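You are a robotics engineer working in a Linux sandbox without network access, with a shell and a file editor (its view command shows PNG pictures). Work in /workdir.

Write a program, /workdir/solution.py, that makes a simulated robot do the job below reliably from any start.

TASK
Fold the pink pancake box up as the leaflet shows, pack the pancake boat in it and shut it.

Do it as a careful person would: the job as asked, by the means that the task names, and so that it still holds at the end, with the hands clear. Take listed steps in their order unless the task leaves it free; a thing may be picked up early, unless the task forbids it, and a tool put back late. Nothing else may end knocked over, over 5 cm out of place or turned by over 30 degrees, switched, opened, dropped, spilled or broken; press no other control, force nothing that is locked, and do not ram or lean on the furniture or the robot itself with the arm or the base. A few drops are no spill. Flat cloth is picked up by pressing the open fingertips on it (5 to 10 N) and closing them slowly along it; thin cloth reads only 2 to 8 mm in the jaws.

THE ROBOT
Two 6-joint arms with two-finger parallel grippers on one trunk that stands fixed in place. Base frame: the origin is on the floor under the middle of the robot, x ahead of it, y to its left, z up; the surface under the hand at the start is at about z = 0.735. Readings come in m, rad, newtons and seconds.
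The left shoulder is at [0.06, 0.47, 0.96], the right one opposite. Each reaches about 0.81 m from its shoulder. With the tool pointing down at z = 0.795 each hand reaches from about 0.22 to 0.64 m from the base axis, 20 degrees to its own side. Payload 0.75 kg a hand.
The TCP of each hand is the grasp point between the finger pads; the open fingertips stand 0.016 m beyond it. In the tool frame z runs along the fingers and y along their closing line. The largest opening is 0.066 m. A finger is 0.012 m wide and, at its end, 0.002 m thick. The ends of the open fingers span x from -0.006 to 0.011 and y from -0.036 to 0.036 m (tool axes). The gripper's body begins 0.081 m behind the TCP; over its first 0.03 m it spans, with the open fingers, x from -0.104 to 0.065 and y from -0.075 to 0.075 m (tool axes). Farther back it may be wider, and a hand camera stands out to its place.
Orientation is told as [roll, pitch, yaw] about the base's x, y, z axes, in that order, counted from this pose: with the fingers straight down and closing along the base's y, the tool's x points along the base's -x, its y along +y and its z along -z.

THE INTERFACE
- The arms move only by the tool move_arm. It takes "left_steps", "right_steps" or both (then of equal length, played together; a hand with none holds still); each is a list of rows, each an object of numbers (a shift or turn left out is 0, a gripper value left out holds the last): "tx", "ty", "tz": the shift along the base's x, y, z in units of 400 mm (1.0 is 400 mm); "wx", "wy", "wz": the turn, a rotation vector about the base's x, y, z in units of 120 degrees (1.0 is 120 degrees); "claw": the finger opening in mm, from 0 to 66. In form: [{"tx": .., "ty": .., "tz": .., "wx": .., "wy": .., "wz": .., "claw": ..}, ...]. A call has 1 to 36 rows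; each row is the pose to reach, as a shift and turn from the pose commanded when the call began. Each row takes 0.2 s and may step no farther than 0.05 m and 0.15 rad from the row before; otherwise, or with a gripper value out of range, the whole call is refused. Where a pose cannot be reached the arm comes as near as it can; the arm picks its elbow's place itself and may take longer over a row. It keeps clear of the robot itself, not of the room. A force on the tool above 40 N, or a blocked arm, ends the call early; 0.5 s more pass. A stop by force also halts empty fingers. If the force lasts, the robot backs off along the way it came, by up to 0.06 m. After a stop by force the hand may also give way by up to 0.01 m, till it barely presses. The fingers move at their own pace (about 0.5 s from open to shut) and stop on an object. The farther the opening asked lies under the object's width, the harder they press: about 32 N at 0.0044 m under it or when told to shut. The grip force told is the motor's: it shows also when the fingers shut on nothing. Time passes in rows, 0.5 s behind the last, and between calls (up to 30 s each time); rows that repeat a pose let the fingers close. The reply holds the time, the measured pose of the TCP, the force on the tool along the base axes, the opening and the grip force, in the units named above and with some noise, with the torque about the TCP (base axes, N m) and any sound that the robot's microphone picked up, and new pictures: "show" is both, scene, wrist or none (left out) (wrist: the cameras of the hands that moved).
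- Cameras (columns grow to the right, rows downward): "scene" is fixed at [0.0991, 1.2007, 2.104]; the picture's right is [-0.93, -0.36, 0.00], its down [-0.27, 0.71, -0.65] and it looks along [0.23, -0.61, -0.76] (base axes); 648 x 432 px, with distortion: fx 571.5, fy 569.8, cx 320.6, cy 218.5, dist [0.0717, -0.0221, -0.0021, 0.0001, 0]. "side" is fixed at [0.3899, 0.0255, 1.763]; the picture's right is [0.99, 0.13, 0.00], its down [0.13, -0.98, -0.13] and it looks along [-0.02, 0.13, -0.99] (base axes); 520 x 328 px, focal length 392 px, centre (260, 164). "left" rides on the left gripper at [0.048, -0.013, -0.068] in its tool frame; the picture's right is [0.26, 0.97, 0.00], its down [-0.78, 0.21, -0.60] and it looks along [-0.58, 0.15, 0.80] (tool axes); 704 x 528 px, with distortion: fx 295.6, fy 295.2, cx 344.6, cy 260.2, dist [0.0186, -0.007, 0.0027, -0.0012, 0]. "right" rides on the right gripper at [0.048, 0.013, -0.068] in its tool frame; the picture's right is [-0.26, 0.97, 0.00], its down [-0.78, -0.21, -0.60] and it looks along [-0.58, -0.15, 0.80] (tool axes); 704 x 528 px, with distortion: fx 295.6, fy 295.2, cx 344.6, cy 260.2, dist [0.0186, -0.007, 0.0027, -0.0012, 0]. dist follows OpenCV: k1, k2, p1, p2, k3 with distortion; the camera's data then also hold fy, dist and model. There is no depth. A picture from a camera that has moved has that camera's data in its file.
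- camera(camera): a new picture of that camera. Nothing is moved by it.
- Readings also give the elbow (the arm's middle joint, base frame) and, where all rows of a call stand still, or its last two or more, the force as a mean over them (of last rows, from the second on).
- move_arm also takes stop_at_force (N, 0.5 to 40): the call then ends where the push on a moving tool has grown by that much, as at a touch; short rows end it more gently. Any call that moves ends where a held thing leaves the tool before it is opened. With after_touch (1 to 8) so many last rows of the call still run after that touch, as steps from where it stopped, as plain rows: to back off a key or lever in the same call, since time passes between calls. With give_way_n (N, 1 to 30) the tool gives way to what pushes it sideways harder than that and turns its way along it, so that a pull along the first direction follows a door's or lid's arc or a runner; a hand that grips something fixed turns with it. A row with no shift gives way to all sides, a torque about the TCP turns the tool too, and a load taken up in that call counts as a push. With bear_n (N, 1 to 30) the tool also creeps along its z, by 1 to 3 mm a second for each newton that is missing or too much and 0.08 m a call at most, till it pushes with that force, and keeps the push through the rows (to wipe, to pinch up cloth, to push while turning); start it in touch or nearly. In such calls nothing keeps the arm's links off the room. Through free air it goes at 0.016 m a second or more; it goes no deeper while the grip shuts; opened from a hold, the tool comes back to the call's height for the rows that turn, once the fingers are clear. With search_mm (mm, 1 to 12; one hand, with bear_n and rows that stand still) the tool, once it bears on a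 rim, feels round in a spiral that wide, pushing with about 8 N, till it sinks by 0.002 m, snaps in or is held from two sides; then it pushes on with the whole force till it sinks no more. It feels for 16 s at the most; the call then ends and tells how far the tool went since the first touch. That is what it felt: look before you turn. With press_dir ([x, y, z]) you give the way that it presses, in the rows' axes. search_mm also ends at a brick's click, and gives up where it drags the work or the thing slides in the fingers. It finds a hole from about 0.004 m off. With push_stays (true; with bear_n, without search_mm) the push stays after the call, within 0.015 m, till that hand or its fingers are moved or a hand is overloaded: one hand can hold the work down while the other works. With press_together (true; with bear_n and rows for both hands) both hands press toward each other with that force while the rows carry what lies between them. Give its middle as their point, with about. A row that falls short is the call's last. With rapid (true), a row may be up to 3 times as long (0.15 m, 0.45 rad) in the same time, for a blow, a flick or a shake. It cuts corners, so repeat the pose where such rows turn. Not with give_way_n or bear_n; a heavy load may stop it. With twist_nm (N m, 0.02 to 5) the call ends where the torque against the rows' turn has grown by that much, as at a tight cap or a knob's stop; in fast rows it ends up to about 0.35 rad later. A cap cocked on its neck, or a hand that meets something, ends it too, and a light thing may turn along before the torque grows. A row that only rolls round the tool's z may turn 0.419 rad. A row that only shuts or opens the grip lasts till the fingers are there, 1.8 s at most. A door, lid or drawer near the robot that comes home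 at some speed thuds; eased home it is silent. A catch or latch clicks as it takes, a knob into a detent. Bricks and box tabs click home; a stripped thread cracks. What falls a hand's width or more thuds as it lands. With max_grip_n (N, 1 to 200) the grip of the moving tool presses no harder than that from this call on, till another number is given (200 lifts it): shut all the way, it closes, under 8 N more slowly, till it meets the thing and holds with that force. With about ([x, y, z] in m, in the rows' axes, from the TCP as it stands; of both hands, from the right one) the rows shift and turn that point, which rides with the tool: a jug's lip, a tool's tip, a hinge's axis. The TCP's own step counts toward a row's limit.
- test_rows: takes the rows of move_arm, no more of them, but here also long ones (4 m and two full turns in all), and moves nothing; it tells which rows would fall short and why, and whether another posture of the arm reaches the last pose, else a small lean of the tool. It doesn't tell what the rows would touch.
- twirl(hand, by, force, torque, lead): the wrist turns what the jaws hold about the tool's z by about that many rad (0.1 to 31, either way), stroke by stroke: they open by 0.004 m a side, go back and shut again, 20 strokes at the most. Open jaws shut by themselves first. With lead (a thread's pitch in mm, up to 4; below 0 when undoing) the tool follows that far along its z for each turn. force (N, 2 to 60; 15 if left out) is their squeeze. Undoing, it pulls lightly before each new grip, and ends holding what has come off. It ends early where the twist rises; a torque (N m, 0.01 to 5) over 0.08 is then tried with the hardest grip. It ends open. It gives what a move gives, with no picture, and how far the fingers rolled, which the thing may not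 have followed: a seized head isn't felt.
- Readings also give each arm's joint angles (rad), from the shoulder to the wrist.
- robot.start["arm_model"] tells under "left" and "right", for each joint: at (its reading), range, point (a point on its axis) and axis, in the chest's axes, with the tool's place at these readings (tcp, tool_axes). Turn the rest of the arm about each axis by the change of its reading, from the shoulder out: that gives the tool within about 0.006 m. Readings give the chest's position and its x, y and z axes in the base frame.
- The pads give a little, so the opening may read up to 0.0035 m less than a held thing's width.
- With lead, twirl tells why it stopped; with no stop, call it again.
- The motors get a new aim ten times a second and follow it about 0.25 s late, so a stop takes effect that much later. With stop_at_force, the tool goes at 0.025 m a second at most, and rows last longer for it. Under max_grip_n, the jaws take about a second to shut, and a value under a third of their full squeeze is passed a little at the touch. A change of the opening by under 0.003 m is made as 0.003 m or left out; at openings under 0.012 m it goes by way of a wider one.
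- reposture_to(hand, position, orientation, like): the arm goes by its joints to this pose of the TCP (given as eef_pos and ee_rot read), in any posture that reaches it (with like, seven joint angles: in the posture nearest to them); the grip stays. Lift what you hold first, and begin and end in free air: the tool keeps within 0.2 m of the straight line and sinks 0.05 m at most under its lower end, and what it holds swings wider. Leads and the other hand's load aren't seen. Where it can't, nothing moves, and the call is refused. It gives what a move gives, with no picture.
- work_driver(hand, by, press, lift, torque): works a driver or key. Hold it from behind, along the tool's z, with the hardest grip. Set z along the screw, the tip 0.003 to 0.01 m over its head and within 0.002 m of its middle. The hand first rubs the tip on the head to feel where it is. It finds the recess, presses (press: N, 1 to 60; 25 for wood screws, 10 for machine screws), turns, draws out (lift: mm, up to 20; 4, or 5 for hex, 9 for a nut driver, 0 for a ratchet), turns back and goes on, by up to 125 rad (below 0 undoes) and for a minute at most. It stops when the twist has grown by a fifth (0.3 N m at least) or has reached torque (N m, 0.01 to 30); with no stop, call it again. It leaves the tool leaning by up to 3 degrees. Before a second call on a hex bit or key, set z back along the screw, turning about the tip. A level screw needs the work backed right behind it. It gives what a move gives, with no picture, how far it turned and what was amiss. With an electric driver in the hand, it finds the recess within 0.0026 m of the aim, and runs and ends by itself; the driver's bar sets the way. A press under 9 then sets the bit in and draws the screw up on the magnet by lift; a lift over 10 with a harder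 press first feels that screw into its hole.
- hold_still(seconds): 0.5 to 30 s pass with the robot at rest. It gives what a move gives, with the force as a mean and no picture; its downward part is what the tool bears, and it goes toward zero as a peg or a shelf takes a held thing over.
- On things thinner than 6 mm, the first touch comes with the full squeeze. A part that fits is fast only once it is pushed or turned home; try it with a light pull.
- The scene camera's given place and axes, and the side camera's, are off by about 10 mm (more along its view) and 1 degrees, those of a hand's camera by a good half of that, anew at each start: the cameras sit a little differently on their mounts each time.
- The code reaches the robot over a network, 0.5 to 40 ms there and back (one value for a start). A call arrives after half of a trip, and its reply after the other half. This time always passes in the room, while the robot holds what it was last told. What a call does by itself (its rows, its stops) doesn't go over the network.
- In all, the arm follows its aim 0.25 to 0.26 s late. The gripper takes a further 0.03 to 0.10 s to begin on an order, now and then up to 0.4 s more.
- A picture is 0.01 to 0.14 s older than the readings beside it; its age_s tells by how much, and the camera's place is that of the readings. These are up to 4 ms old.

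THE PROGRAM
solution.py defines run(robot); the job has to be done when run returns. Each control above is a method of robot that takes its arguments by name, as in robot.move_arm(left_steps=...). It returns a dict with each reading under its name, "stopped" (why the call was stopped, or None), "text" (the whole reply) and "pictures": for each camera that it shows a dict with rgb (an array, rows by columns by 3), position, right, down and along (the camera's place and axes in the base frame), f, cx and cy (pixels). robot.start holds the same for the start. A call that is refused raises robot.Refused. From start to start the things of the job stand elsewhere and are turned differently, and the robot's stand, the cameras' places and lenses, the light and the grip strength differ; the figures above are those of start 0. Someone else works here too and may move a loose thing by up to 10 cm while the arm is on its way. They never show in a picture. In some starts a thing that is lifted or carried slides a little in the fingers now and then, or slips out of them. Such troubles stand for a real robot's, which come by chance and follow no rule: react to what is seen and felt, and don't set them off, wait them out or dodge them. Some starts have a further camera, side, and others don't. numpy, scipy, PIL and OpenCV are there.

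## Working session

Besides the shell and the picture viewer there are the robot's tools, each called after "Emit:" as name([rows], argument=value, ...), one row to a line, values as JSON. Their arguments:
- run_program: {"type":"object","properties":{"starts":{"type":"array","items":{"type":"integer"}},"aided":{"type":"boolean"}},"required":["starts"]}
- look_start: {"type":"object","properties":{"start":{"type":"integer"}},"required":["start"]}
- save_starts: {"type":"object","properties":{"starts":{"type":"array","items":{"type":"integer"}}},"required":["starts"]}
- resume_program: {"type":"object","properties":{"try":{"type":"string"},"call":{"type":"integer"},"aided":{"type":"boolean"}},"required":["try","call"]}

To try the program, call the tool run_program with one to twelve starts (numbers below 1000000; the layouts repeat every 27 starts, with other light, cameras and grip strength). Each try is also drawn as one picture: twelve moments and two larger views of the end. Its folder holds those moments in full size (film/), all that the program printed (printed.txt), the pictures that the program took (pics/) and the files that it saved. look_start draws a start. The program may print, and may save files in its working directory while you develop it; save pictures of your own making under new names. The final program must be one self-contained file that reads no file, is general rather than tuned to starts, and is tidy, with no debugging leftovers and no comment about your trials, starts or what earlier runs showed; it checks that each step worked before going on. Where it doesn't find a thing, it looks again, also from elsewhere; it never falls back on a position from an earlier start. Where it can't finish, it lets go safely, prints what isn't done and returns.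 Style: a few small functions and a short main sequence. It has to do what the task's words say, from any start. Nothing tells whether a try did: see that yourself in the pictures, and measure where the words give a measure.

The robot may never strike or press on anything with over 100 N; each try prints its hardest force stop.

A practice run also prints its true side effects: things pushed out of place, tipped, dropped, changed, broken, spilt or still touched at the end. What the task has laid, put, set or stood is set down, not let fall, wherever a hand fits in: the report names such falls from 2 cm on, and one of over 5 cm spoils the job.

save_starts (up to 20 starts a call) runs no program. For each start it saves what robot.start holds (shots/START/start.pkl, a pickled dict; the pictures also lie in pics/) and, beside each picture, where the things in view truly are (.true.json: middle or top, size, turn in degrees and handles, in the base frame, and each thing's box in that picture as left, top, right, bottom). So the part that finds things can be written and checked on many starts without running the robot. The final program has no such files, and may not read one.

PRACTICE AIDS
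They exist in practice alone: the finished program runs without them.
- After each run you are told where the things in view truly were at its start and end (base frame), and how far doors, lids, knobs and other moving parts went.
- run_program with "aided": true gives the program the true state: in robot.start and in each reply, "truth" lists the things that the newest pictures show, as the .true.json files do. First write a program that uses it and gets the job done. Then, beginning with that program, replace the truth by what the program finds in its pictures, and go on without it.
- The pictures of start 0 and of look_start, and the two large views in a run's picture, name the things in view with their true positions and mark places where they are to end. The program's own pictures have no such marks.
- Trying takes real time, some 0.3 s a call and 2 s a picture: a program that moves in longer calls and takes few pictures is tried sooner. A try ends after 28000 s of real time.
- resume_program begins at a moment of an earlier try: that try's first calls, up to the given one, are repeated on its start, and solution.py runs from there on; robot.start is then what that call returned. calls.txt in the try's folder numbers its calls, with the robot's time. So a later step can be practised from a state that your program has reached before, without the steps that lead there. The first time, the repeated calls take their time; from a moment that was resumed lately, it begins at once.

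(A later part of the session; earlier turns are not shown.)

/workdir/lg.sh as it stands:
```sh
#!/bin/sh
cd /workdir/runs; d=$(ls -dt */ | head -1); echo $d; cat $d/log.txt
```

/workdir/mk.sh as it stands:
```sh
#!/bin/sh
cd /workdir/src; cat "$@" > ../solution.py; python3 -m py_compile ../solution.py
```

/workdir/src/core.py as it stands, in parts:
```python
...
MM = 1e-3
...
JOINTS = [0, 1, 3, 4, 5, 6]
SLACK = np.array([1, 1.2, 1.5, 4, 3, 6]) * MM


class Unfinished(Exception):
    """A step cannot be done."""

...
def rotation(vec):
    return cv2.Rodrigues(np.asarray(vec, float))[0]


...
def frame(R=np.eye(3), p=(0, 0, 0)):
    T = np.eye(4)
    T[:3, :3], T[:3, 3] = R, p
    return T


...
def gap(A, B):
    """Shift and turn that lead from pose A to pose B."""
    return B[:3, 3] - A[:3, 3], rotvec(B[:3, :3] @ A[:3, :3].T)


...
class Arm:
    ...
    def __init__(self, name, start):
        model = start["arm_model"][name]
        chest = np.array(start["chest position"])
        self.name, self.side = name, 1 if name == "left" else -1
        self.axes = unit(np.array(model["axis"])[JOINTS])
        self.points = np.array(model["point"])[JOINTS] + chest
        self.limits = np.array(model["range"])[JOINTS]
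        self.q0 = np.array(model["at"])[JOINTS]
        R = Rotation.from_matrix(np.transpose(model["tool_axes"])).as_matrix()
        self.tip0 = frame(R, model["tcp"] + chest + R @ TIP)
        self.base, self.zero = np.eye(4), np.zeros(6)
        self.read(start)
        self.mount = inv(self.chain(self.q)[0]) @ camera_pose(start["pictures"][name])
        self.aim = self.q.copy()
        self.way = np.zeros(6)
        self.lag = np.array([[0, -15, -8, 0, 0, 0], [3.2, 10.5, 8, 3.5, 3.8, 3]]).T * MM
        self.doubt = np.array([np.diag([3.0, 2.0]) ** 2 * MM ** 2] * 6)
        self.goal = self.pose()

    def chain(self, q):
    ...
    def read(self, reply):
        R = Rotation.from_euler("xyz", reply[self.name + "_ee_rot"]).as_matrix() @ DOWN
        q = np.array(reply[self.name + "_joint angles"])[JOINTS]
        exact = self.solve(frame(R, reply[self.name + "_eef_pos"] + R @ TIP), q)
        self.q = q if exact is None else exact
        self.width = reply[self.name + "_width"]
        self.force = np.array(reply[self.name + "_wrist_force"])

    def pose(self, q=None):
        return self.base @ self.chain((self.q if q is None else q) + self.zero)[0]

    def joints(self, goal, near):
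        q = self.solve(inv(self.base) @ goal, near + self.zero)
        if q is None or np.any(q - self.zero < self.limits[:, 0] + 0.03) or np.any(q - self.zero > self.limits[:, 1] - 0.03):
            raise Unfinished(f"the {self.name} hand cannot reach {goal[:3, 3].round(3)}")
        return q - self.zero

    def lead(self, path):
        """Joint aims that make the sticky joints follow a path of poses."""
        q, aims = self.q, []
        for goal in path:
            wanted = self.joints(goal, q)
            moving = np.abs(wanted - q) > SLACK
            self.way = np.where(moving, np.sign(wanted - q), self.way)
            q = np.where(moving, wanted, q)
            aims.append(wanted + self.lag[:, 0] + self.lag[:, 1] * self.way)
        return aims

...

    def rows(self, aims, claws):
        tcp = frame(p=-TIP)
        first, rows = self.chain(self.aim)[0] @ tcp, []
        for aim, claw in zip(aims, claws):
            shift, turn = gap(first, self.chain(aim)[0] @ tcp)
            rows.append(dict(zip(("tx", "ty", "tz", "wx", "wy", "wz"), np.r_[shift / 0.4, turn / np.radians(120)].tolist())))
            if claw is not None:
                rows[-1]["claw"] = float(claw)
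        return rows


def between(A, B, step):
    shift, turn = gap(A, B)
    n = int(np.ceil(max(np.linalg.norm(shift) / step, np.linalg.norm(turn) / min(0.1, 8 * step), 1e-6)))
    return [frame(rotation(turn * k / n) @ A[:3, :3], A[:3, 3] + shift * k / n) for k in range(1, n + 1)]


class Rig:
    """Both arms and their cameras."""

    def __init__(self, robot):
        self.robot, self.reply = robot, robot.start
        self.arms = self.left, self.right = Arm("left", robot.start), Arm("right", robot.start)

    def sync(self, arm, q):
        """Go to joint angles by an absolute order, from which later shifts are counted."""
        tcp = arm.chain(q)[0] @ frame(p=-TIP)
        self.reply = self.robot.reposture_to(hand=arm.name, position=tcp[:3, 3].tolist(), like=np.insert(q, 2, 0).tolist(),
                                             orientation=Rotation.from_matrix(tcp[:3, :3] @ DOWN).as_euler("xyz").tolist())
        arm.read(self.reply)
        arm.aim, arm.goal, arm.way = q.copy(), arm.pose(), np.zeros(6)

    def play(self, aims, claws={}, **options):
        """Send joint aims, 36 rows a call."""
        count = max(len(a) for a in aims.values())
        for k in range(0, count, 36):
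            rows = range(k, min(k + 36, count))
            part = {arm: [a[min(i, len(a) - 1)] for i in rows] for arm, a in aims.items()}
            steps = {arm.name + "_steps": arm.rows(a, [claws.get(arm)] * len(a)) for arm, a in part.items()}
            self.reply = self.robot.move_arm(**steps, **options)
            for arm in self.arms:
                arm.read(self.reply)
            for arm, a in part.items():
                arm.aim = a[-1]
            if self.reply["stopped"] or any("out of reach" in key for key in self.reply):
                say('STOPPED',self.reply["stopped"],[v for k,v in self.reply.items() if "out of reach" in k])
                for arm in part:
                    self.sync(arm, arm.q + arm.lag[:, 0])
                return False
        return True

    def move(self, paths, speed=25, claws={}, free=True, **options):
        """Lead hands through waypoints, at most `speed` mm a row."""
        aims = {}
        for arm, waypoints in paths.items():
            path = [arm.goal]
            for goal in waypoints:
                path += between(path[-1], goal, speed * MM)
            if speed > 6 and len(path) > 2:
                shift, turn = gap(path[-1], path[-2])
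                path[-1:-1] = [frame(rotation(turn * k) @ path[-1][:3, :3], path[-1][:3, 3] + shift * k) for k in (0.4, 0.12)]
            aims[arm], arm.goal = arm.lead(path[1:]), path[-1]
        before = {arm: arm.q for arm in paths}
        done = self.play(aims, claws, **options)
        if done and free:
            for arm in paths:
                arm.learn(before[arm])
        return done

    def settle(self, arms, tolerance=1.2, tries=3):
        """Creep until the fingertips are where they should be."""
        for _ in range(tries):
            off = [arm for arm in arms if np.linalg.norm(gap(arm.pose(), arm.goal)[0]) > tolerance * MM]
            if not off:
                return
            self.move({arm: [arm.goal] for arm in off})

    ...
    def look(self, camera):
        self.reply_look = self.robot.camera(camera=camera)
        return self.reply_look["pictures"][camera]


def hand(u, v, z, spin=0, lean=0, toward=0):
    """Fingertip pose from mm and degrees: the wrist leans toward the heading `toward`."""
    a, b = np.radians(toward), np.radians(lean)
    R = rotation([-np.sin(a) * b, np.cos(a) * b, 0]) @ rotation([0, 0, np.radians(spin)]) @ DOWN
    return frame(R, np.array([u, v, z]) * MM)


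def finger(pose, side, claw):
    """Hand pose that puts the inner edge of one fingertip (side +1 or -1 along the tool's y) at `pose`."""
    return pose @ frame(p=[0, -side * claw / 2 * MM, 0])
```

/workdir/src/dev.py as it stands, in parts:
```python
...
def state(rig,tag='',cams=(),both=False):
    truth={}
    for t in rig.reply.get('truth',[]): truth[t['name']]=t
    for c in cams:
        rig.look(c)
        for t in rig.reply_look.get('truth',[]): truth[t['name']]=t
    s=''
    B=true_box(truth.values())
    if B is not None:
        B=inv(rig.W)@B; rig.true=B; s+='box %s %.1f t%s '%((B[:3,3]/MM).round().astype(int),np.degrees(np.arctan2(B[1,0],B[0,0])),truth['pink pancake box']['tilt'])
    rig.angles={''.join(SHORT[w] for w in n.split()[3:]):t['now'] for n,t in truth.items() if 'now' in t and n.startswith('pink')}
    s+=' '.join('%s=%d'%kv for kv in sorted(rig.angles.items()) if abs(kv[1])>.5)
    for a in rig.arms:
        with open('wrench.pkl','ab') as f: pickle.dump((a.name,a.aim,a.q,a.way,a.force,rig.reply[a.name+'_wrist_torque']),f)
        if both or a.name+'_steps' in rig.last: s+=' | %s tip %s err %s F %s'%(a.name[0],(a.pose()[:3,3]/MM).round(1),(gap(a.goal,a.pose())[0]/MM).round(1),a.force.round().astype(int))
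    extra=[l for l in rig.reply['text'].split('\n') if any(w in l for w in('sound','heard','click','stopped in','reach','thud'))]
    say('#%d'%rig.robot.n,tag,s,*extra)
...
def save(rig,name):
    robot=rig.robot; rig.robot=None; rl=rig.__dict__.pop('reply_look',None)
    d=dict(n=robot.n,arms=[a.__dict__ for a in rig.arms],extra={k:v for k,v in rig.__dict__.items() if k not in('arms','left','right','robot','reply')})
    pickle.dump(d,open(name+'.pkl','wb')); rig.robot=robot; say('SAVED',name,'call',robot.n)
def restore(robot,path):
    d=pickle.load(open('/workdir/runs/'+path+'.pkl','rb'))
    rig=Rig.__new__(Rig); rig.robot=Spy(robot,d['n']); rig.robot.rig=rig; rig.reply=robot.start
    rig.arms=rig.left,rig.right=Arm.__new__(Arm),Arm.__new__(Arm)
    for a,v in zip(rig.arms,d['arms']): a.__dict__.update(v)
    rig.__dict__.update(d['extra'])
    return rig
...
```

View /workdir/tmp/a.png

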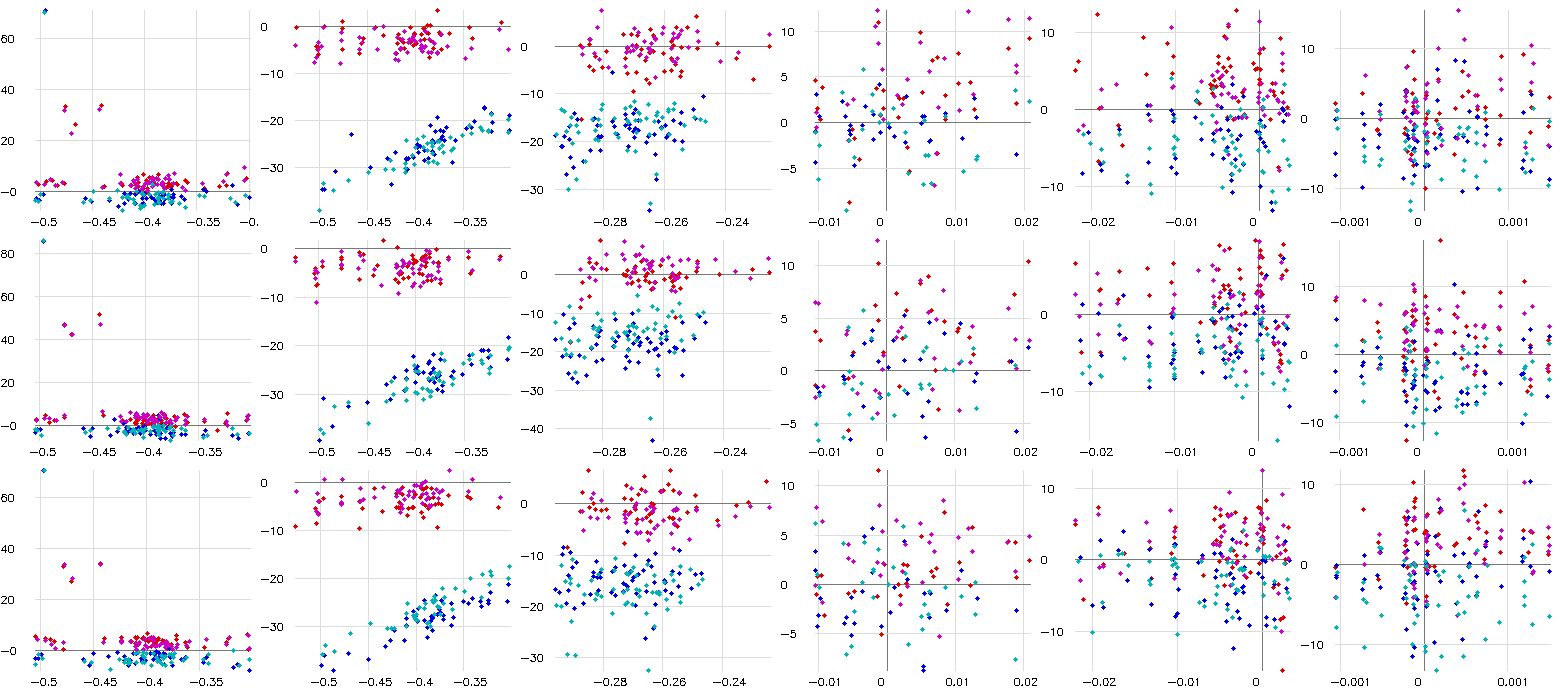

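```bash
cd /workdir
python3 - <<'EOF'
s=open('src/core.py').read()
s=s.replace('''SLACK = np.array([1, 1.2, 1.5, 4, 3, 6]) * MM
''','''SLACK = np.array([1, 1.2, 1.5, 4, 3, 6]) * MM
DROOP = np.array([0, -14.7, -8.7, 0, 0, 0]) * MM
DEAD_BAND = np.array([3.1, 11.8, 8.2, 2.2, 3, 2.8]) * MM
STIFFNESS = np.array([70, 240, 230, 30, 100, 10])
''')
a=s.index("        self.way = np.zeros(6)\n        self.lag"); b=s.index("        self.goal = self.pose()")
s=s[:a]+"        self.way, self.trim, self.push = np.zeros(6), np.zeros(6), np.zeros(3)\n"+s[b:]
a=s.index("    def lead(self, path):"); b=s.index("    def rows(self, aims, claws):")
s=s[:a]+'''    def lag(self, q):
        """How far the aim must lead the sticky, soft joints to hold them at q with the wanted push."""
        T, J = self.chain(q)
        lever = J[2] + np.cross(J[3:].T, -0.16 * T[:3, 2])[:, 2]
        load = np.array([1, lever[1] / -0.4, lever[2] / -0.265, 1, 1, 1])
        return load * (DROOP + DEAD_BAND * self.way) + J[:3].T @ self.push / STIFFNESS

    def lead(self, path):
        """Joint aims that follow a path of (pose, push)."""
        last = q = self.joints(self.goal, self.q) if self.push.any() else self.q
        aims = []
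        for self.goal, self.push in path:
            wanted = self.joints(self.goal, last)
            moving = np.abs(wanted - q) > SLACK
            self.way = np.where(moving, np.sign(wanted - q), self.way)
            self.trim = self.trim * np.exp(-np.abs(wanted - last) / 0.1)
            q, last = np.where(moving, wanted, q), wanted
            aims.append(wanted + self.lag(wanted) + self.trim)
        return aims

    def learn(self, before):
        """Trim the aims by how far the joints really trail them."""
        surprise = self.aim - self.q - self.lag(self.q) - self.trim
        telling = ((self.q - before) * self.way > MM) | (surprise * self.way > 0)
        self.trim = np.clip(self.trim + 0.8 * surprise * telling, -0.015, 0.015)

'''+s[b:]
a=s.index("def between(A, B, step):"); b=s.index("class Rig:")
s=s[:a]+'''def blend(A, B, k):
    shift, turn = gap(A, B)
    return frame(rotation(turn * k) @ A[:3, :3], A[:3, 3] + shift * k)


def trace(first, waypoints, speed):
    """Rows of (pose, push) through waypoints, at most `speed` mm apart and easing into the last."""
    path = [first]
    for n, point in enumerate(waypoints, 1 - len(waypoints)):
        (A, a), (B, b) = path[-1], point if isinstance(point, tuple) else (point, np.zeros(3))
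        shift, turn = map(np.linalg.norm, gap(A, B))
        count = int(np.ceil(max(shift / MM / speed, turn / min(0.1, 0.012 * speed), np.linalg.norm(b - a) / 4, 1e-6)))
        steps = np.arange(1.0, count + 1)
        if n == 0 and shift / count > 6 * MM:
            steps = np.r_[steps[:-1], count - 0.4, count - 0.12, count]
        path += [(blend(A, B, k), a + (b - a) * k) for k in steps / count]
    return path[1:]


'''+s[b:]
s=s.replace("        arm.aim, arm.goal, arm.way = q.copy(), arm.pose(), np.zeros(6)\n","        arm.aim, arm.goal, arm.way, arm.push = q.copy(), arm.pose(), np.zeros(6), np.zeros(3)\n")
s=s.replace("self.sync(arm, arm.q + arm.lag[:, 0])","self.sync(arm, arm.q + DROOP)")
a=s.index("        aims = {}\n        for arm, waypoints"); b=s.index("        before = {arm: arm.q")
s=s[:a]+"        aims = {arm: arm.lead(trace((arm.goal, arm.push), waypoints, speed)) for arm, waypoints in paths.items()}\n"+s[b:]
s=s.replace('''        if done and free:
            for arm in paths:
                arm.learn(before[arm])''','''        for arm in paths:
            if done and free and not arm.push.any():
                arm.learn(before[arm])''')
open('src/core.py','w').write(s)
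s=open('src/dev.py').read()
s=s.replace("a.__dict__.update(v)\n","a.__dict__.update(dict(trim=np.zeros(6),push=np.zeros(3)),**{k:x for k,x in v.items() if k not in('lag','doubt')})\n")
open('src/dev.py','w').write(s)
EOF
cat > src/exp.py <<'EOF'
def run(robot):
    rig=restore(robot,'011_start10/cal'); L,R=rig.arms
    CL=50
    def rf(v,z,lean=20): return finger(hand(188,v,z,0,lean,-90),-1,CL)
    def arc(r,a,lean=20): return rf(-86.9-r*np.cos(np.radians(a)),1+r*np.sin(np.radians(a)),lean)
    def pin(a,F=4): return (arc(48.6,a),F*np.array([0,np.cos(np.radians(a)),-np.sin(np.radians(a))]))
    lh=lambda z: hand(160,45,z,-90,15,90)
    rig.move({L:[lh(30)],R:[rf(-141,25)]},claws={R:CL,L:60})
    rig.move({L:[lh(9)],R:[rf(-138,5)]},speed=8); state(rig,'above',['side'],both=True); rig.settle(rig.arms); state(rig,'settled',['side'],both=True)
    rig.move({L:[lh(4),(lh(4),np.array([0,0,-12]))],R:[(rf(-137,1.0),np.array([0,0,-1.]))]},speed=3,free=False); state(rig,'down',['side'])
    for a in (0,4,10,20,35,50):
        rig.move({R:[pin(a)]},speed=2,free=False); state(rig,'pin %d'%a,['side'],both=a in(0,50))
    rig.look('right')
    rig.move({R:[arc(56,50),arc(58,30),arc(56,10)]},speed=6,free=False); state(rig,'off',['side'],both=True)
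    rig.look('right')
    for a in (70,90,110,130):
        rig.move({R:([arc(40,15),arc(38,40)] if a==70 else [])+[arc(38,a,20 if a<100 else 30)]},speed=5,free=False); state(rig,'push %d'%a,['side'])
        if a==70: rig.look('right')
        rig.move({R:[arc(38,a-35)]},speed=5,free=False); state(rig,'   back',['side'])
    rig.look('right')
    save(rig,'s')
EOF
./mk.sh core.py vision.py dev.py exp.py
```

```text
(no output)
```

Emit:
resume_program(try="011_start10", call=28, aided=true)

```text
start 10: the program ran to its end; ended at 78 s after 43 calls; force stops 0; side effects: pancake box lid is still touched; picture: runs/017_start10/film.png
truly, at the start (base frame, m): pink pancake box middle [0.305, 0.002, 0.736], turned -92.0 degrees; pancake boat middle [0.484, -0.24, 0.753], turned 55.0 degrees; pink pancake box inside top [0.309, 0.001, 0.738], turned -92.0 degrees; pink pancake box left outer wall middle [0.309, 0.129, 0.736], turned to -0.0 degrees (shut 90.0, open 0.0); pink pancake box left back ear middle [0.395, 0.12, 0.736], turned to 0.0 degrees (shut 90.0, open 0.0); pink pancake box left wall top middle [0.31, 0.161, 0.736], turned to 0.0 degrees (shut 90.0, open 0.0); pink pancake box left inner wall middle [0.311, 0.193, 0.736], turned to 0.0 degrees (shut 90.0, open 0.0); pink pancake box right inner wall middle [0.3, -0.19, 0.736], turned to 0.0 degrees (shut 90.0, open 0.0); pink pancake box back wall middle [0.393, -0.001, 0.736], turned to -0.0 degrees (shut 90.0, open 0.0); pink pancake box left front ear middle [0.222, 0.125, 0.736], turned to -0.0 degrees (shut 90.0, open 0.0); pink pancake box right wall top middle [0.301, -0.158, 0.736], turned to 0.0 degrees (shut 90.0, open 0.0); pink pancake box left lid wing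 middle [0.484, 0.105, 0.736], turned to 0.0 degrees (shut 90.0, open 0.0); pink pancake box right outer wall middle [0.302, -0.126, 0.736], turned to -0.0 degrees (shut 90.0, open 0.0); pink pancake box front wall middle [0.218, 0.004, 0.736], turned to 0.0 degrees (shut 90.0, open 0.0); pink pancake box right back ear middle [0.389, -0.122, 0.736], turned to 0.0 degrees (shut 90.0, open 0.0); pink pancake box lid middle [0.48, -0.003, 0.736], turned to -0.0 degrees (shut 90.0, open 0.0)
truly, at the end (base frame, m): pink pancake box middle [0.306, 0.001, 0.737], turned -91.0 degrees; pancake boat middle [0.484, -0.24, 0.753], turned 55.0 degrees; pink pancake box inside top [0.31, 0.001, 0.738], turned -91.0 degrees; pink pancake box lid middle [0.48, -0.003, 0.736], turned to 0.0 degrees (shut 90.0, open 0.0); pink pancake box left lid wing middle [0.484, 0.105, 0.737], turned to 0.1 degrees (shut 90.0, open 0.0); pink pancake box right lid wing middle [0.479, -0.112, 0.737], turned to 0.0 degrees (shut 90.0, open 0.0); pink pancake box back wall middle [0.394, -0.001, 0.736], turned to -0.0 degrees (shut 90.0, open 0.0); pink pancake box left back ear middle [0.395, 0.12, 0.737], turned to 0.1 degrees (shut 90.0, open 0.0); pink pancake box tuck flap middle [0.563, -0.006, 0.736], turned to 0.0 degrees (shut 90.0, open 0.0); pink pancake box right back ear middle [0.389, -0.122, 0.737], turned to 0.0 degrees (shut 90.0, open 0.0); pink pancake box left outer wall middle [0.309, 0.129, 0.737], turned to 0.0 degrees (shut 90.0, open 0.0); pink pancake box left wall top middle [0.31, 0.161, 0.737], turned to -0.0 degrees (shut 90.0, open 0.0); pink pancake box right outer wall middle [0.302, -0.126, 0.737], turned to -0.0 degrees (shut 90.0, open 0.0); pink pancake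 box left inner wall middle [0.311, 0.193, 0.737], turned to -0.0 degrees (shut 90.0, open 0.0); pink pancake box right wall top middle [0.302, -0.159, 0.737], turned to -0.0 degrees (shut 90.0, open 0.0); leaflet middle [0.725, 0.011, 0.868], turned -96.0 degrees
truly, parts that move: pink pancake box left outer wall turns from 90 (shut) to 0 (open) degrees: -0 at the start, -0 to -0 on the way, 0 at the end; pink pancake box left back ear turns from 90 (shut) to 0 (open) degrees: 0 at the start, 0 to 0.1 on the way, 0.1 at the end; pink pancake box left wall top turns from 90 (shut) to 0 (open) degrees: 0 at the start, 0 to 0 on the way, -0 at the end; pink pancake box left inner wall turns from 90 (shut) to 0 (open) degrees: 0 at the start, 0 to 0 on the way, -0 at the end; pink pancake box right inner wall turns from 90 (shut) to 0 (open) degrees: 0 at the start, 0 to 0 on the way, -0 at the end; pink pancake box back wall turns from 90 (shut) to 0 (open) degrees: -0 at the start, -0 to -0 on the way, -0 at the end; pink pancake box left front ear turns from 90 (shut) to 0 (open) degrees: -0 at the start, -0 to -0 on the way, -0 at the end; pink pancake box right wall top turns from 90 (shut) to 0 (open) degrees: 0 at the start, 0 to 0 on the way, -0 at the end
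```

```bash
cd /workdir; ./lg.sh | cut -c1-400 | head -70
```

```text
017_start10/
#31 above box [0 0 1] -0.0 t0  | l tip [157.7  47.4   5.1] err [-2.3  2.4 -3.9] F [-1  1  4] | r tip [ 186.  -115.1   12.8] err [-2.  -0.6 -0.7] F [-6 -5  2]
#35 settled box [ 0 -1  1] -0.0 t0  | l tip [159.7  45.2   7.1] err [-0.3  0.2 -1.9] F [-8  7  2] | r tip [ 187.6 -113.9   12.6] err [-0.4  0.7 -0.9] F [-7 -5  2]
#37 down box [ 0 -1  1] -0.0 t0  | l tip [159.4  46.3   4.6] err [-0.6  1.3  0.6] F [-3  3 22] | r tip [ 188.5 -113.9    9.5] err [ 0.5 -0.4 -0. ] F [-6 -4  5]
#39 pin 0 box [ 1 -1  1] -0.0 t0  | l tip [159.4  46.4   4.6] err [-0.6  1.4  0.6] F [-3  3 22] | r tip [ 188.6 -111.2    9.8] err [0.6 0.8 0.3] F [ -7 -10   4]
#41 pin 4 box [ 1 -1  1] -0.0 t0 Rlidwing=2 | r tip [ 188.6 -111.    11.9] err [ 0.6  0.9 -1. ] F [ 3 -4 -6]
#43 pin 10 box [ 1 -1  1] -0.0 t0 Rlidwing=8 | r tip [ 188.9 -110.8   17.3] err [ 0.9  0.5 -0.7] F [ 4 -2 -5]
#45 pin 20 box [ 1 -1  1] -0.0 t0  | r tip [178.4 -95.7  25.9] err [-9.6 13.4 -0.3] F [ 0  0 -4]
#47 pin 35 box [ 1 -1  1] -0.0 t0  | r tip [179.7 -93.6  34.9] err [-8.3  9.6 -2.6] F [ 0  0 -4]
#49 pin 50 box [ 1 -1  1] -0.0 t0  | l tip [159.5  46.5   4.6] err [-0.5  1.5  0.6] F [-2  2 20] | r tip [181.5 -87.6  45.2] err [-6.5  7.1 -1.6] F [-2 -1 -4]
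#52 off box [ 1 -1  1] -0.0 t0  | l tip [159.5  46.5   4.6] err [-0.5  1.5  0.6] F [-1  2 21] | r tip [ 187.1 -118.9   18.9] err [-0.9 -0.3 -0.4] F [2 1 2]
#55 push 70 box [ 1 -1  1] -0.0 t0  | r tip [188.4 -76.9  43.7] err [ 0.4 -0.5 -1.5] F [-8 -7  2]
#58    back box [ 1 -1  1] -0.0 t0  | r tip [187.  -95.5  29.5] err [-1.  -1.  -1.9] F [ 9  6 -4]
#60 push 90 box [ 1 -1  1] -0.0 t0  | r tip [190.  -67.6  44.7] err [ 2.  -4.2 -2.8] F [-8 -8  1]
#62    back box [ 1 -1  1] -0.0 t0  | r tip [188.7 -86.3  38.6] err [ 0.7 -1.1 -2. ] F [10  7 -3]
#64 push 110 box [ 1 -1  1] -0.0 t0  | r tip [187.6 -55.7  46.2] err [-0.4 -3.5 -3. ] F [ 1 -2  2]
#66    back box [ 1 -1  1] -0.0 t0  | r tip [187.7 -72.5  44.1] err [-0.3  0.7 -2.1] F [-8 -6  2]
#68 push 130 box [ 1 -1  1] -0.0 t0  | r tip [191.  -47.7  38.1] err [ 3.  -6.9 -4.5] F [ 0 -1  2]
#70    back box [ 1 -1  1] -0.0 t0  | r tip [192.  -65.5  46.2] err [ 4.  -5.4 -1.2] F [-7 -7  0]
SAVED s call 71
```

```bash
cd /workdir; sed -i "s/'%s=%d'%kv/'%s=%.1f'%kv/" src/dev.py; cat > src/exp.py <<'EOF'
def run(robot):
    rig=restore(robot,'011_start10/cal'); L,R=rig.arms
    CL=50
    lh=lambda z: hand(160,45,z,-90,15,90)
    rig.move({L:[lh(30)]},claws={L:60})
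    rig.move({L:[lh(4),(lh(4),np.array([0,0,-15]))]},speed=4)
    for F,lean in((7,20),(7,5),(7,38),(10,20)):
        state(rig,'-- F %d lean %d'%(F,lean),['side'])
        B=rig.true.copy(); B[2,3]=0
        def rf(v,z): return B@finger(hand(188,v,z,0,lean,-90),-1,CL)
        z0=2.3*np.sin(np.radians(lean))
        def arc(r,a): return rf(-86.9-r*np.cos(np.radians(a)),z0+r*np.sin(np.radians(a)))
        def pin(a): return (arc(48.2,a),F*np.array([0,np.cos(np.radians(a)),-np.sin(np.radians(a))]))
        rig.move({R:[rf(-141,25),rf(-138,5)]},claws={R:CL})
        rig.move({R:[(rf(-137,z0),np.array([0,0,-1.]))]},speed=3,free=False)
        for a in (0,8,14,20,28):
            rig.move({R:[pin(a)]},speed=2,free=False); state(rig,'pin %d'%a,['side'])
            if a==8: rig.look('right')
            if a>0 and rig.angles.get('Rlidwing',0)<1: break
        else: break
        rig.move({R:[rf(-141,25)]})
    save(rig,'s')
EOF
./mk.sh core.py vision.py dev.py exp.py
```

```text
(no output)
```

Emit:
resume_program(try="011_start10", call=28, aided=true)

```text
start 10: the program ran to its end; ended at 68 s after 31 calls; force stops 0; side effects: pancake box lid is still touched; pancake box right dust is still touched; picture: runs/018_start10/film.png
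truly, at the start (base frame, m): pink pancake box middle [0.305, 0.002, 0.736], turned -92.0 degrees; pancake boat middle [0.484, -0.24, 0.753], turned 55.0 degrees; pink pancake box inside top [0.309, 0.001, 0.738], turned -92.0 degrees; pink pancake box left outer wall middle [0.309, 0.129, 0.736], turned to -0.0 degrees (shut 90.0, open 0.0); pink pancake box left back ear middle [0.395, 0.12, 0.736], turned to 0.0 degrees (shut 90.0, open 0.0); pink pancake box left wall top middle [0.31, 0.161, 0.736], turned to 0.0 degrees (shut 90.0, open 0.0); pink pancake box left inner wall middle [0.311, 0.193, 0.736], turned to 0.0 degrees (shut 90.0, open 0.0); pink pancake box right inner wall middle [0.3, -0.19, 0.736], turned to 0.0 degrees (shut 90.0, open 0.0); pink pancake box back wall middle [0.393, -0.001, 0.736], turned to -0.0 degrees (shut 90.0, open 0.0); pink pancake box left front ear middle [0.222, 0.125, 0.736], turned to -0.0 degrees (shut 90.0, open 0.0); pink pancake box right wall top middle [0.301, -0.158, 0.736], turned to 0.0 degrees (shut 90.0, open 0.0); pink pancake box left lid wing middle [0.484, 0.105, 0.736], turned to 0.0 degrees (shut 90.0, open 0.0); pink pancake box right outer wall middle [0.302, -0.126, 0.736], turned to -0.0 degrees (shut 90.0, open 0.0); pink pancake box front wall middle [0.218, 0.004, 0.736], turned to 0.0 degrees (shut 90.0, open 0.0); pink pancake box right back ear middle [0.389, -0.122, 0.736], turned to 0.0 degrees (shut 90.0, open 0.0); pink pancake box lid middle [0.48, -0.003, 0.736], turned to -0.0 degrees (shut 90.0, open 0.0)
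truly, at the end (base frame, m): pink pancake box middle [0.306, 0.001, 0.737], turned -92.0 degrees; pancake boat middle [0.484, -0.24, 0.753], turned 55.0 degrees; pink pancake box inside top [0.31, 0.001, 0.738], turned -92.0 degrees; pink pancake box right lid wing middle [0.479, -0.111, 0.743], turned to 18.9 degrees (shut 90.0, open 0.0); pink pancake box lid middle [0.48, -0.004, 0.736], turned to 0.0 degrees (shut 90.0, open 0.0); pink pancake box left lid wing middle [0.485, 0.104, 0.737], turned to 0.1 degrees (shut 90.0, open 0.0); pink pancake box back wall middle [0.394, -0.001, 0.736], turned to -0.0 degrees (shut 90.0, open 0.0); pink pancake box left back ear middle [0.396, 0.12, 0.737], turned to 0.1 degrees (shut 90.0, open 0.0); pink pancake box right back ear middle [0.389, -0.122, 0.737], turned to 0.0 degrees (shut 90.0, open 0.0); pink pancake box tuck flap middle [0.563, -0.006, 0.737], turned to 0.1 degrees (shut 90.0, open 0.0); pink pancake box left outer wall middle [0.31, 0.129, 0.737], turned to 0.0 degrees (shut 90.0, open 0.0); pink pancake box right outer wall middle [0.302, -0.126, 0.737], turned to -0.0 degrees (shut 90.0, open 0.0); pink pancake box left wall top middle [0.311, 0.161, 0.737], turned to -0.0 degrees (shut 90.0, open 0.0); pink pancake box right wall top middle [0.301, -0.159, 0.737], turned to -0.0 degrees (shut 90.0, open 0.0); pink pancake box right inner wall middle [0.3, -0.191, 0.737], turned to -0.0 degrees (shut 90.0, open 0.0); pink pancake box left inner wall middle [0.312, 0.193, 0.737], turned to -0.0 degrees (shut 90.0, open 0.0)
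truly, parts that move: pink pancake box left outer wall turns from 90 (shut) to 0 (open) degrees: -0 at the start, -0 to -0 on the way, 0 at the end; pink pancake box left back ear turns from 90 (shut) to 0 (open) degrees: 0 at the start, 0 to 0.1 on the way, 0.1 at the end; pink pancake box left wall top turns from 90 (shut) to 0 (open) degrees: 0 at the start, 0 to 0 on the way, -0 at the end; pink pancake box left inner wall turns from 90 (shut) to 0 (open) degrees: 0 at the start, 0 to 0 on the way, -0 at the end; pink pancake box right inner wall turns from 90 (shut) to 0 (open) degrees: 0 at the start, 0 to 0 on the way, -0 at the end; pink pancake box back wall turns from 90 (shut) to 0 (open) degrees: -0 at the start, -0 to -0 on the way, -0 at the end; pink pancake box left front ear turns from 90 (shut) to 0 (open) degrees: -0 at the start, -0 to -0 on the way, -0 at the end; pink pancake box right wall top turns from 90 (shut) to 0 (open) degrees: 0 at the start, 0 to 0 on the way, -0 at the end
```

```bash
cd /workdir; ./lg.sh | cut -c1-400 | head -70
```

```text
018_start10/
#31 -- F 7 lean 20 box [ 1 -1  1] -0.0 t0  | l tip [159.9  46.2   4.3] err [-0.1  1.2  0.3] F [-4  3 24]
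#35 pin 0 box [ 1 -1  1] -0.0 t0  | r tip [ 188.  -110.9   10.1] err [-1.   1.6  0.8] F [-11 -16   6]
#37 pin 8 box [ 1 -1  1] -0.0 t0 Rlidwing=4.0 | r tip [ 188.2 -110.9   13.6] err [-0.9  1.2 -2.4] F [ 7 -4 -6]
#40 pin 14 box [ 1 -1  1] -0.0 t0 Rlidwing=9.8 | r tip [ 188.2 -110.6   18.4] err [-0.8  0.6 -2.6] F [ 0 -7 -5]
#42 pin 20 box [ 1 -1  1] -0.0 t0 Rlidwing=14.0 | r tip [ 188.4 -109.6   21.9] err [-0.7  0.  -3.9] F [ 4 -5 -5]
#44 pin 28 box [ 1 -1  1] -0.0 t0  | r tip [170.8 -86.1  30. ] err [-18.2  20.9  -1.9] F [ 0  1 -5]
#46 -- F 7 lean 5 box [ 1 -1  1] -0.0 t0  | r tip [ 190.5 -120.3   32.8] err [ 1.5 -1.8 -0.7] F [10  6 -5]
#50 pin 0 box [ 1 -1  1] -0.0 t0  | r tip [ 187.5 -109.4    2.9] err [-1.5  1.8  0.6] F [-2 -9  3]
#52 pin 8 box [ 1 -1  1] -0.0 t0 Rlidwing=4.4 | r tip [ 187.6 -109.2    6.6] err [-1.4  1.5 -2.4] F [ 1 -7 -5]
#55 pin 14 box [ 1 -1  1] -0.0 t0 Rlidwing=9.4 | r tip [ 187.7 -109.    10.8] err [-1.3  0.8 -3.2] F [ 5 -3 -6]
#57 pin 20 box [ 1 -1  1] -0.0 t0 Rlidwing=15.6 | r tip [ 187.4 -108.1   16.2] err [-1.7  0.1 -2.7] F [-1 -7 -6]
#59 pin 28 box [ 1 -1  1] -0.0 t0 Rlidwing=18.9 | r tip [ 187.5 -107.4   18.8] err [-1.5 -1.9 -6.2] F [ 2 -5 -5]
SAVED s call 59
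```

```bash
cd /workdir; cat > src/exp.py <<'EOF'
def run(robot):
    rig=restore(robot,'018_start10/s'); L,R=rig.arms
    CL=50; F=7; lean=5
    B=rig.true.copy(); B[2,3]=0
    def rf(v,z,lean=5): return B@finger(hand(188,v,z,0,lean,-90),-1,CL)
    z0=0.8
    def arc(r,a,lean=5): return rf(-86.9-r*np.cos(np.radians(a)),z0+r*np.sin(np.radians(a)),lean)
    def pin(a,up=2): c,s=np.cos(np.radians(a)),np.sin(np.radians(a)); return (arc(47.2,a),F*np.array([0,c,-s])+up*np.array([0,s,c]))
    for a in (26,34,42,50):
        rig.move({R:[pin(a)]},speed=2,free=False); state(rig,'pin %d'%a,['side'])
    rig.look('right')
    rig.move({R:[arc(56,50),arc(58,30),arc(56,10,20)]},speed=6,free=False); state(rig,'off',['side'],both=True)
    rig.look('right')
    for a in (70,90,110,130):
        rig.move({R:([arc(44,8,20),arc(38,40,20)] if a==70 else [])+[arc(38,a,20 if a<100 else 30)]},speed=5,free=False); state(rig,'push %d'%a,['side'])
        if a==70: rig.look('right')
        rig.move({R:[arc(38,a-45,20)]},speed=5,free=False); state(rig,'   back',['side'])
    rig.look('right')
    save(rig,'s')
EOF
./mk.sh core.py vision.py dev.py exp.py
```

```text
(no output)
```

Emit:
resume_program(try="018_start10", call=59, aided=true)

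```text
start 10: the program ran to its end; ended at 92 s after 30 calls; force stops 0; side effects: pancake box lid is still touched; pancake box right dust is still touched; picture: runs/019_start10/film.png
truly, at the start (base frame, m): pink pancake box middle [0.305, 0.002, 0.736], turned -92.0 degrees; pancake boat middle [0.484, -0.24, 0.753], turned 55.0 degrees; pink pancake box inside top [0.309, 0.001, 0.738], turned -92.0 degrees; pink pancake box left outer wall middle [0.309, 0.129, 0.736], turned to -0.0 degrees (shut 90.0, open 0.0); pink pancake box left back ear middle [0.395, 0.12, 0.736], turned to 0.0 degrees (shut 90.0, open 0.0); pink pancake box left wall top middle [0.31, 0.161, 0.736], turned to 0.0 degrees (shut 90.0, open 0.0); pink pancake box left inner wall middle [0.311, 0.193, 0.736], turned to 0.0 degrees (shut 90.0, open 0.0); pink pancake box right inner wall middle [0.3, -0.19, 0.736], turned to 0.0 degrees (shut 90.0, open 0.0); pink pancake box back wall middle [0.393, -0.001, 0.736], turned to -0.0 degrees (shut 90.0, open 0.0); pink pancake box left front ear middle [0.222, 0.125, 0.736], turned to -0.0 degrees (shut 90.0, open 0.0); pink pancake box right wall top middle [0.301, -0.158, 0.736], turned to 0.0 degrees (shut 90.0, open 0.0); pink pancake box left lid wing middle [0.484, 0.105, 0.736], turned to 0.0 degrees (shut 90.0, open 0.0); pink pancake box right outer wall middle [0.302, -0.126, 0.736], turned to -0.0 degrees (shut 90.0, open 0.0); pink pancake box front wall middle [0.218, 0.004, 0.736], turned to 0.0 degrees (shut 90.0, open 0.0); pink pancake box right back ear middle [0.389, -0.122, 0.736], turned to 0.0 degrees (shut 90.0, open 0.0); pink pancake box lid middle [0.48, -0.003, 0.736], turned to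 -0.0 degrees (shut 90.0, open 0.0)
truly, at the end (base frame, m): pink pancake box middle [0.306, 0.001, 0.737], turned -92.0 degrees; pancake boat middle [0.484, -0.24, 0.753], turned 55.0 degrees; pink pancake box inside top [0.31, 0.001, 0.738], turned -92.0 degrees; pink pancake box right lid wing middle [0.479, -0.094, 0.758], turned to 81.4 degrees (shut 90.0, open 0.0); pink pancake box lid middle [0.481, -0.004, 0.736], turned to 0.0 degrees (shut 90.0, open 0.0); pink pancake box left lid wing middle [0.485, 0.104, 0.737], turned to 0.1 degrees (shut 90.0, open 0.0); pink pancake box back wall middle [0.394, -0.001, 0.737], turned to -0.0 degrees (shut 90.0, open 0.0); pink pancake box left back ear middle [0.396, 0.12, 0.737], turned to 0.1 degrees (shut 90.0, open 0.0); pink pancake box tuck flap middle [0.563, -0.006, 0.737], turned to 0.1 degrees (shut 90.0, open 0.0); pink pancake box right back ear middle [0.39, -0.122, 0.737], turned to 0.0 degrees (shut 90.0, open 0.0); pink pancake box left outer wall middle [0.31, 0.128, 0.737], turned to 0.0 degrees (shut 90.0, open 0.0); pink pancake box left wall top middle [0.311, 0.161, 0.737], turned to -0.0 degrees (shut 90.0, open 0.0); pink pancake box right outer wall middle [0.303, -0.127, 0.737], turned to -0.0 degrees (shut 90.0, open 0.0); pink pancake box left inner wall middle [0.311, 0.193, 0.737], turned to -0.0 degrees (shut 90.0, open 0.0); pink pancake box right wall top middle [0.302, -0.159, 0.737], turned to -0.0 degrees (shut 90.0, open 0.0); pink pancake box right inner wall middle [0.301, -0.191, 0.737], turned to -0.0 degrees (shut 90.0, open 0.0)
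truly, parts that move: pink pancake box left outer wall turns from 90 (shut) to 0 (open) degrees: -0 at the start, -0 to -0 on the way, 0 at the end; pink pancake box left back ear turns from 90 (shut) to 0 (open) degrees: 0 at the start, 0 to 0.1 on the way, 0.1 at the end; pink pancake box left wall top turns from 90 (shut) to 0 (open) degrees: 0 at the start, 0 to 0 on the way, -0 at the end; pink pancake box left inner wall turns from 90 (shut) to 0 (open) degrees: 0 at the start, 0 to 0 on the way, -0 at the end; pink pancake box right inner wall turns from 90 (shut) to 0 (open) degrees: 0 at the start, 0 to 0 on the way, -0 at the end; pink pancake box back wall turns from 90 (shut) to 0 (open) degrees: -0 at the start, -0 to -0 on the way, -0 at the end; pink pancake box left front ear turns from 90 (shut) to 0 (open) degrees: -0 at the start, -0 to -0 on the way, -0 at the end; pink pancake box right wall top turns from 90 (shut) to 0 (open) degrees: 0 at the start, 0 to 0 on the way, -0 at the end
```

```bash
cd /workdir; ./lg.sh | cut -c1-400 | head -70
```

```text
019_start10/
#61 pin 26 box [ 1 -1  1] -0.0 t0 Rlidwing=23.4 | r tip [ 187.8 -105.7   22.3] err [-1.3 -0.3 -1.4] F [-10 -15   2]
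#63 pin 34 box [ 1 -1  1] -0.0 t0 Rlidwing=31.2 | r tip [ 188.1 -103.1   28. ] err [-0.9 -1.  -1.4] F [ 4 -5 -1]
#65 pin 42 box [ 1 -1  1] -0.0 t0 Rlidwing=40.1 | r tip [188.1 -98.2  34.3] err [-0.9 -0.2 -0.3] F [-10 -18   8]
#67 pin 50 box [ 1 -1  1] -0.0 t0 Rlidwing=44.5 | r tip [188.6 -95.6  37.1] err [-0.4 -2.3 -2. ] F [-12 -17   8]
#70 off box [ 1 -1  1] -0.0 t0 Rlidwing=18.4 | l tip [160.2  46.7   4.1] err [0.2 1.7 0.1] F [-5  4 26] | r tip [ 189.9 -120.8   17.8] err [ 0.9 -1.3 -1.2] F [10  6 -4]
#73 push 70 box [ 1 -1  1] -0.0 t0 Rlidwing=61.7 | r tip [193.3 -83.3  42.5] err [ 4.2 -5.9 -2.6] F [-9 -8  2]
#76    back box [ 1 -1  1] -0.0 t0 Rlidwing=31.6 | r tip [ 189.1 -100.1   23.3] err [ 0.  -1.3 -2.1] F [ 8  6 -4]
#78 push 90 box [ 1 -1  1] -0.0 t0 Rlidwing=77.0 | r tip [192.6 -71.2  41.8] err [ 3.6 -6.8 -5.6] F [-9 -8  0]
#80    back box [ 1 -1  1] -0.0 t0 Rlidwing=48.0 | r tip [189.1 -91.6  34.3] err [ 0.1 -0.4 -1.9] F [10  7 -4]
#82 push 110 box [ 1 -1  1] -0.0 t0 Rlidwing=105.1 | r tip [193.5 -57.5  45.4] err [ 4.5 -4.2 -3.6] F [-4 -5  3]
#84    back box [ 1 -1  1] -0.0 t0 Rlidwing=64.9 | r tip [191.  -80.8  42.7] err [ 2.  -0.3 -1. ] F [ 3  2 -5]
#86 push 130 box [ 1 -1  1] -0.0 t0 Rlidwing=127.0 | r tip [193.4 -46.5  40.6] err [ 4.4 -4.7 -1.8] F [-6 -6  2]
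#88    back box [ 1 -1  1] -0.0 t0 Rlidwing=81.4 | r tip [190.4 -69.6  45.5] err [ 1.4 -1.9 -1.7] F [ 1 -1 -5]
SAVED s call 89
```

```bash
cd /workdir; cat > src/exp.py <<'EOF'
def run(robot):
    rig=restore(robot,'019_start10/s'); L,R=rig.arms
    CL=50
    B=rig.true.copy(); B[2,3]=0
    def rf(v,z,lean=5): return B@finger(hand(188,v,z,0,lean,-90),-1,CL)
    def arc(r,a,lean=20): return rf(-86.9-r*np.cos(np.radians(a)),0.8+r*np.sin(np.radians(a)),lean)
    def go(a0,a1): rig.move({R:[arc(38,a,20 if a<100 else 30) for a in np.linspace(a0,a1,6)[1:]]},speed=6,free=False)
    go(85,45); state(rig,'free',['side'])
    rig.robot.hold_still(seconds=20); state(rig,'free 20s',['side'])
    go(45,130); state(rig,'130',['side']); rig.robot.hold_still(seconds=20); state(rig,'held 20s',['side'])
    go(130,50); state(rig,'free',['side'])
    rig.move({L:[L.goal@frame(p=[0,0,-.002])]},free=False)
    rig.move({L:[hand(160,45,15,-90,15,90),hand(130,80,15,-90,15,90),hand(130,80,4,-90,15,90),(hand(130,80,4,-90,15,90),np.array([0,0,-15]))]},speed=6)
    for top in (150,165,175):
        go(50,top); state(rig,'top %d'%top,['side'])
        go(top,50); state(rig,'free',['side'])
    rig.robot.hold_still(seconds=30); state(rig,'free 30s',['side'])
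    save(rig,'s')
EOF
./mk.sh core.py vision.py dev.py exp.py
```

```text
(no output)
```

Emit:
resume_program(try="019_start10", call=89, aided=true)

```text
start 10: the program ran to its end; ended at 197 s after 26 calls; force stops 0; side effects: pancake box back is still touched; pancake box lid is still touched; picture: runs/020_start10/film.png
truly, at the start (base frame, m): pink pancake box middle [0.305, 0.002, 0.736], turned -92.0 degrees; pancake boat middle [0.484, -0.24, 0.753], turned 55.0 degrees; pink pancake box inside top [0.309, 0.001, 0.738], turned -92.0 degrees; pink pancake box left outer wall middle [0.309, 0.129, 0.736], turned to -0.0 degrees (shut 90.0, open 0.0); pink pancake box left back ear middle [0.395, 0.12, 0.736], turned to 0.0 degrees (shut 90.0, open 0.0); pink pancake box left wall top middle [0.31, 0.161, 0.736], turned to 0.0 degrees (shut 90.0, open 0.0); pink pancake box left inner wall middle [0.311, 0.193, 0.736], turned to 0.0 degrees (shut 90.0, open 0.0); pink pancake box right inner wall middle [0.3, -0.19, 0.736], turned to 0.0 degrees (shut 90.0, open 0.0); pink pancake box back wall middle [0.393, -0.001, 0.736], turned to -0.0 degrees (shut 90.0, open 0.0); pink pancake box left front ear middle [0.222, 0.125, 0.736], turned to -0.0 degrees (shut 90.0, open 0.0); pink pancake box right wall top middle [0.301, -0.158, 0.736], turned to 0.0 degrees (shut 90.0, open 0.0); pink pancake box left lid wing middle [0.484, 0.105, 0.736], turned to 0.0 degrees (shut 90.0, open 0.0); pink pancake box right outer wall middle [0.302, -0.126, 0.736], turned to -0.0 degrees (shut 90.0, open 0.0); pink pancake box front wall middle [0.218, 0.004, 0.736], turned to 0.0 degrees (shut 90.0, open 0.0); pink pancake box right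 back ear middle [0.389, -0.122, 0.736], turned to 0.0 degrees (shut 90.0, open 0.0); pink pancake box lid middle [0.48, -0.003, 0.736], turned to -0.0 degrees (shut 90.0, open 0.0)
truly, at the end (base frame, m): pink pancake box middle [0.306, 0.001, 0.737], turned -92.0 degrees; pancake boat middle [0.484, -0.24, 0.753], turned 55.0 degrees; pink pancake box inside top [0.31, 0.001, 0.738], turned -92.0 degrees; pink pancake box right lid wing middle [0.48, -0.09, 0.758], turned to 93.2 degrees (shut 90.0, open 0.0); pink pancake box left lid wing middle [0.485, 0.104, 0.737], turned to 0.2 degrees (shut 90.0, open 0.0); pink pancake box left back ear middle [0.396, 0.12, 0.737], turned to 0.1 degrees (shut 90.0, open 0.0); pink pancake box back wall middle [0.395, -0.002, 0.736], turned to -0.0 degrees (shut 90.0, open 0.0); pink pancake box lid middle [0.481, -0.004, 0.736], turned to 0.0 degrees (shut 90.0, open 0.0); pink pancake box right back ear middle [0.39, -0.122, 0.737], turned to 0.0 degrees (shut 90.0, open 0.0); pink pancake box tuck flap middle [0.564, -0.006, 0.737], turned to 0.1 degrees (shut 90.0, open 0.0); pink pancake box left outer wall middle [0.31, 0.128, 0.737], turned to 0.0 degrees (shut 90.0, open 0.0); pink pancake box left wall top middle [0.311, 0.161, 0.737], turned to -0.0 degrees (shut 90.0, open 0.0); pink pancake box left inner wall middle [0.312, 0.192, 0.737], turned to -0.0 degrees (shut 90.0, open 0.0); pink pancake box right outer wall middle [0.303, -0.127, 0.737], turned to -0.0 degrees (shut 90.0, open 0.0); pink pancake box right wall top middle [0.302, -0.159, 0.737], turned to -0.0 degrees (shut 90.0, open 0.0); pink pancake box left front ear middle [0.223, 0.124, 0.737], turned to 0.0 degrees (shut 90.0, open 0.0)
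truly, parts that move: pink pancake box left outer wall turns from 90 (shut) to 0 (open) degrees: -0 at the start, -0 to -0 on the way, 0 at the end; pink pancake box left back ear turns from 90 (shut) to 0 (open) degrees: 0 at the start, 0 to 0.1 on the way, 0.1 at the end; pink pancake box left wall top turns from 90 (shut) to 0 (open) degrees: 0 at the start, 0 to 0 on the way, -0 at the end; pink pancake box left inner wall turns from 90 (shut) to 0 (open) degrees: 0 at the start, 0 to 0 on the way, -0 at the end; pink pancake box right inner wall turns from 90 (shut) to 0 (open) degrees: 0 at the start, 0 to 0 on the way, -0 at the end; pink pancake box back wall turns from 90 (shut) to 0 (open) degrees: -0 at the start, -0 to -0 on the way, -0 at the end; pink pancake box left front ear turns from 90 (shut) to 0 (open) degrees: -0 at the start, -0 to -0 on the way, 0 at the end; pink pancake box right wall top turns from 90 (shut) to 0 (open) degrees: 0 at the start, 0 to 0 on the way, -0 at the end
```

```bash
cd /workdir; ./lg.sh | cut -c1-400 | head -70
```

```text
020_start10/
#91 free box [ 1 -1  1] -0.0 t0 Rlidwing=63.4 | r tip [189.3 -91.9  35. ] err [ 0.3 -0.7 -1.3] F [10  6 -3]
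#93 free 20s box [ 1 -1  1] -0.0 t0 Rlidwing=63.4 | r tip [189.3 -91.9  35. ] err [ 0.3 -0.7 -1.3] F [10  6 -3]
#95 130 box [ 1 -1  1] -0.0 t0 Rlidwing=126.7 | r tip [195.4 -45.1  42.8] err [ 6.3 -3.3  0.4] F [-8 -6  4]
#97 held 20s box [ 1 -1  1] -0.0 t0 Rlidwing=129.4 | r tip [195.4 -45.1  42.8] err [ 6.3 -3.3  0.4] F [-8 -6  4]
#99 free box [ 1 -1  1] -0.0 t0 Rlidwing=76.7 | r tip [189.  -89.5  36.9] err [-0.  -0.7 -1.6] F [ 9  7 -3]
#103 top 150 box [ 1 -1  1] -0.0 t0 Rlidwing=149.6 | r tip [193.2 -36.9  32.3] err [ 4.2 -3.6  0. ] F [-7 -7  4]
#105 free box [ 1 -1  1] -0.0 t0 Rlidwing=81.3 | r tip [188.6 -89.4  35.8] err [-0.5 -0.6 -2.7] F [10  8 -3]
#107 top 165 box [ 1 -1  1] -0.0 t0 Rlidwing=166.9 | r tip [192.7 -32.7  23.8] err [ 3.7 -3.2  0.6] F [-7 -7  6]
#109 free box [ 1 -1  1] -0.0 t0 Rlidwing=87.9 | r tip [189.5 -89.6  35.7] err [ 0.5 -0.8 -2.8] F [10  6 -3]
#111 top 175 box [ 1 -1  1] -0.0 t0 Rlidwing=172.0 | r tip [194.2 -30.5  21.4] err [ 5.1 -2.1  4.8] F [ -9 -10   9]
#113 free box [ 1 -1  1] -0.0 t0 Rlidwing=93.2 | r tip [188.9 -88.5  36.3] err [-0.1  0.3 -2.2] F [10  6 -3]
#115 free 30s box [ 1 -1  1] -0.0 t0 Rlidwing=93.2 | r tip [188.9 -88.5  36.3] err [-0.1  0.3 -2.2] F [10  6 -3]
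SAVED s call 115
```

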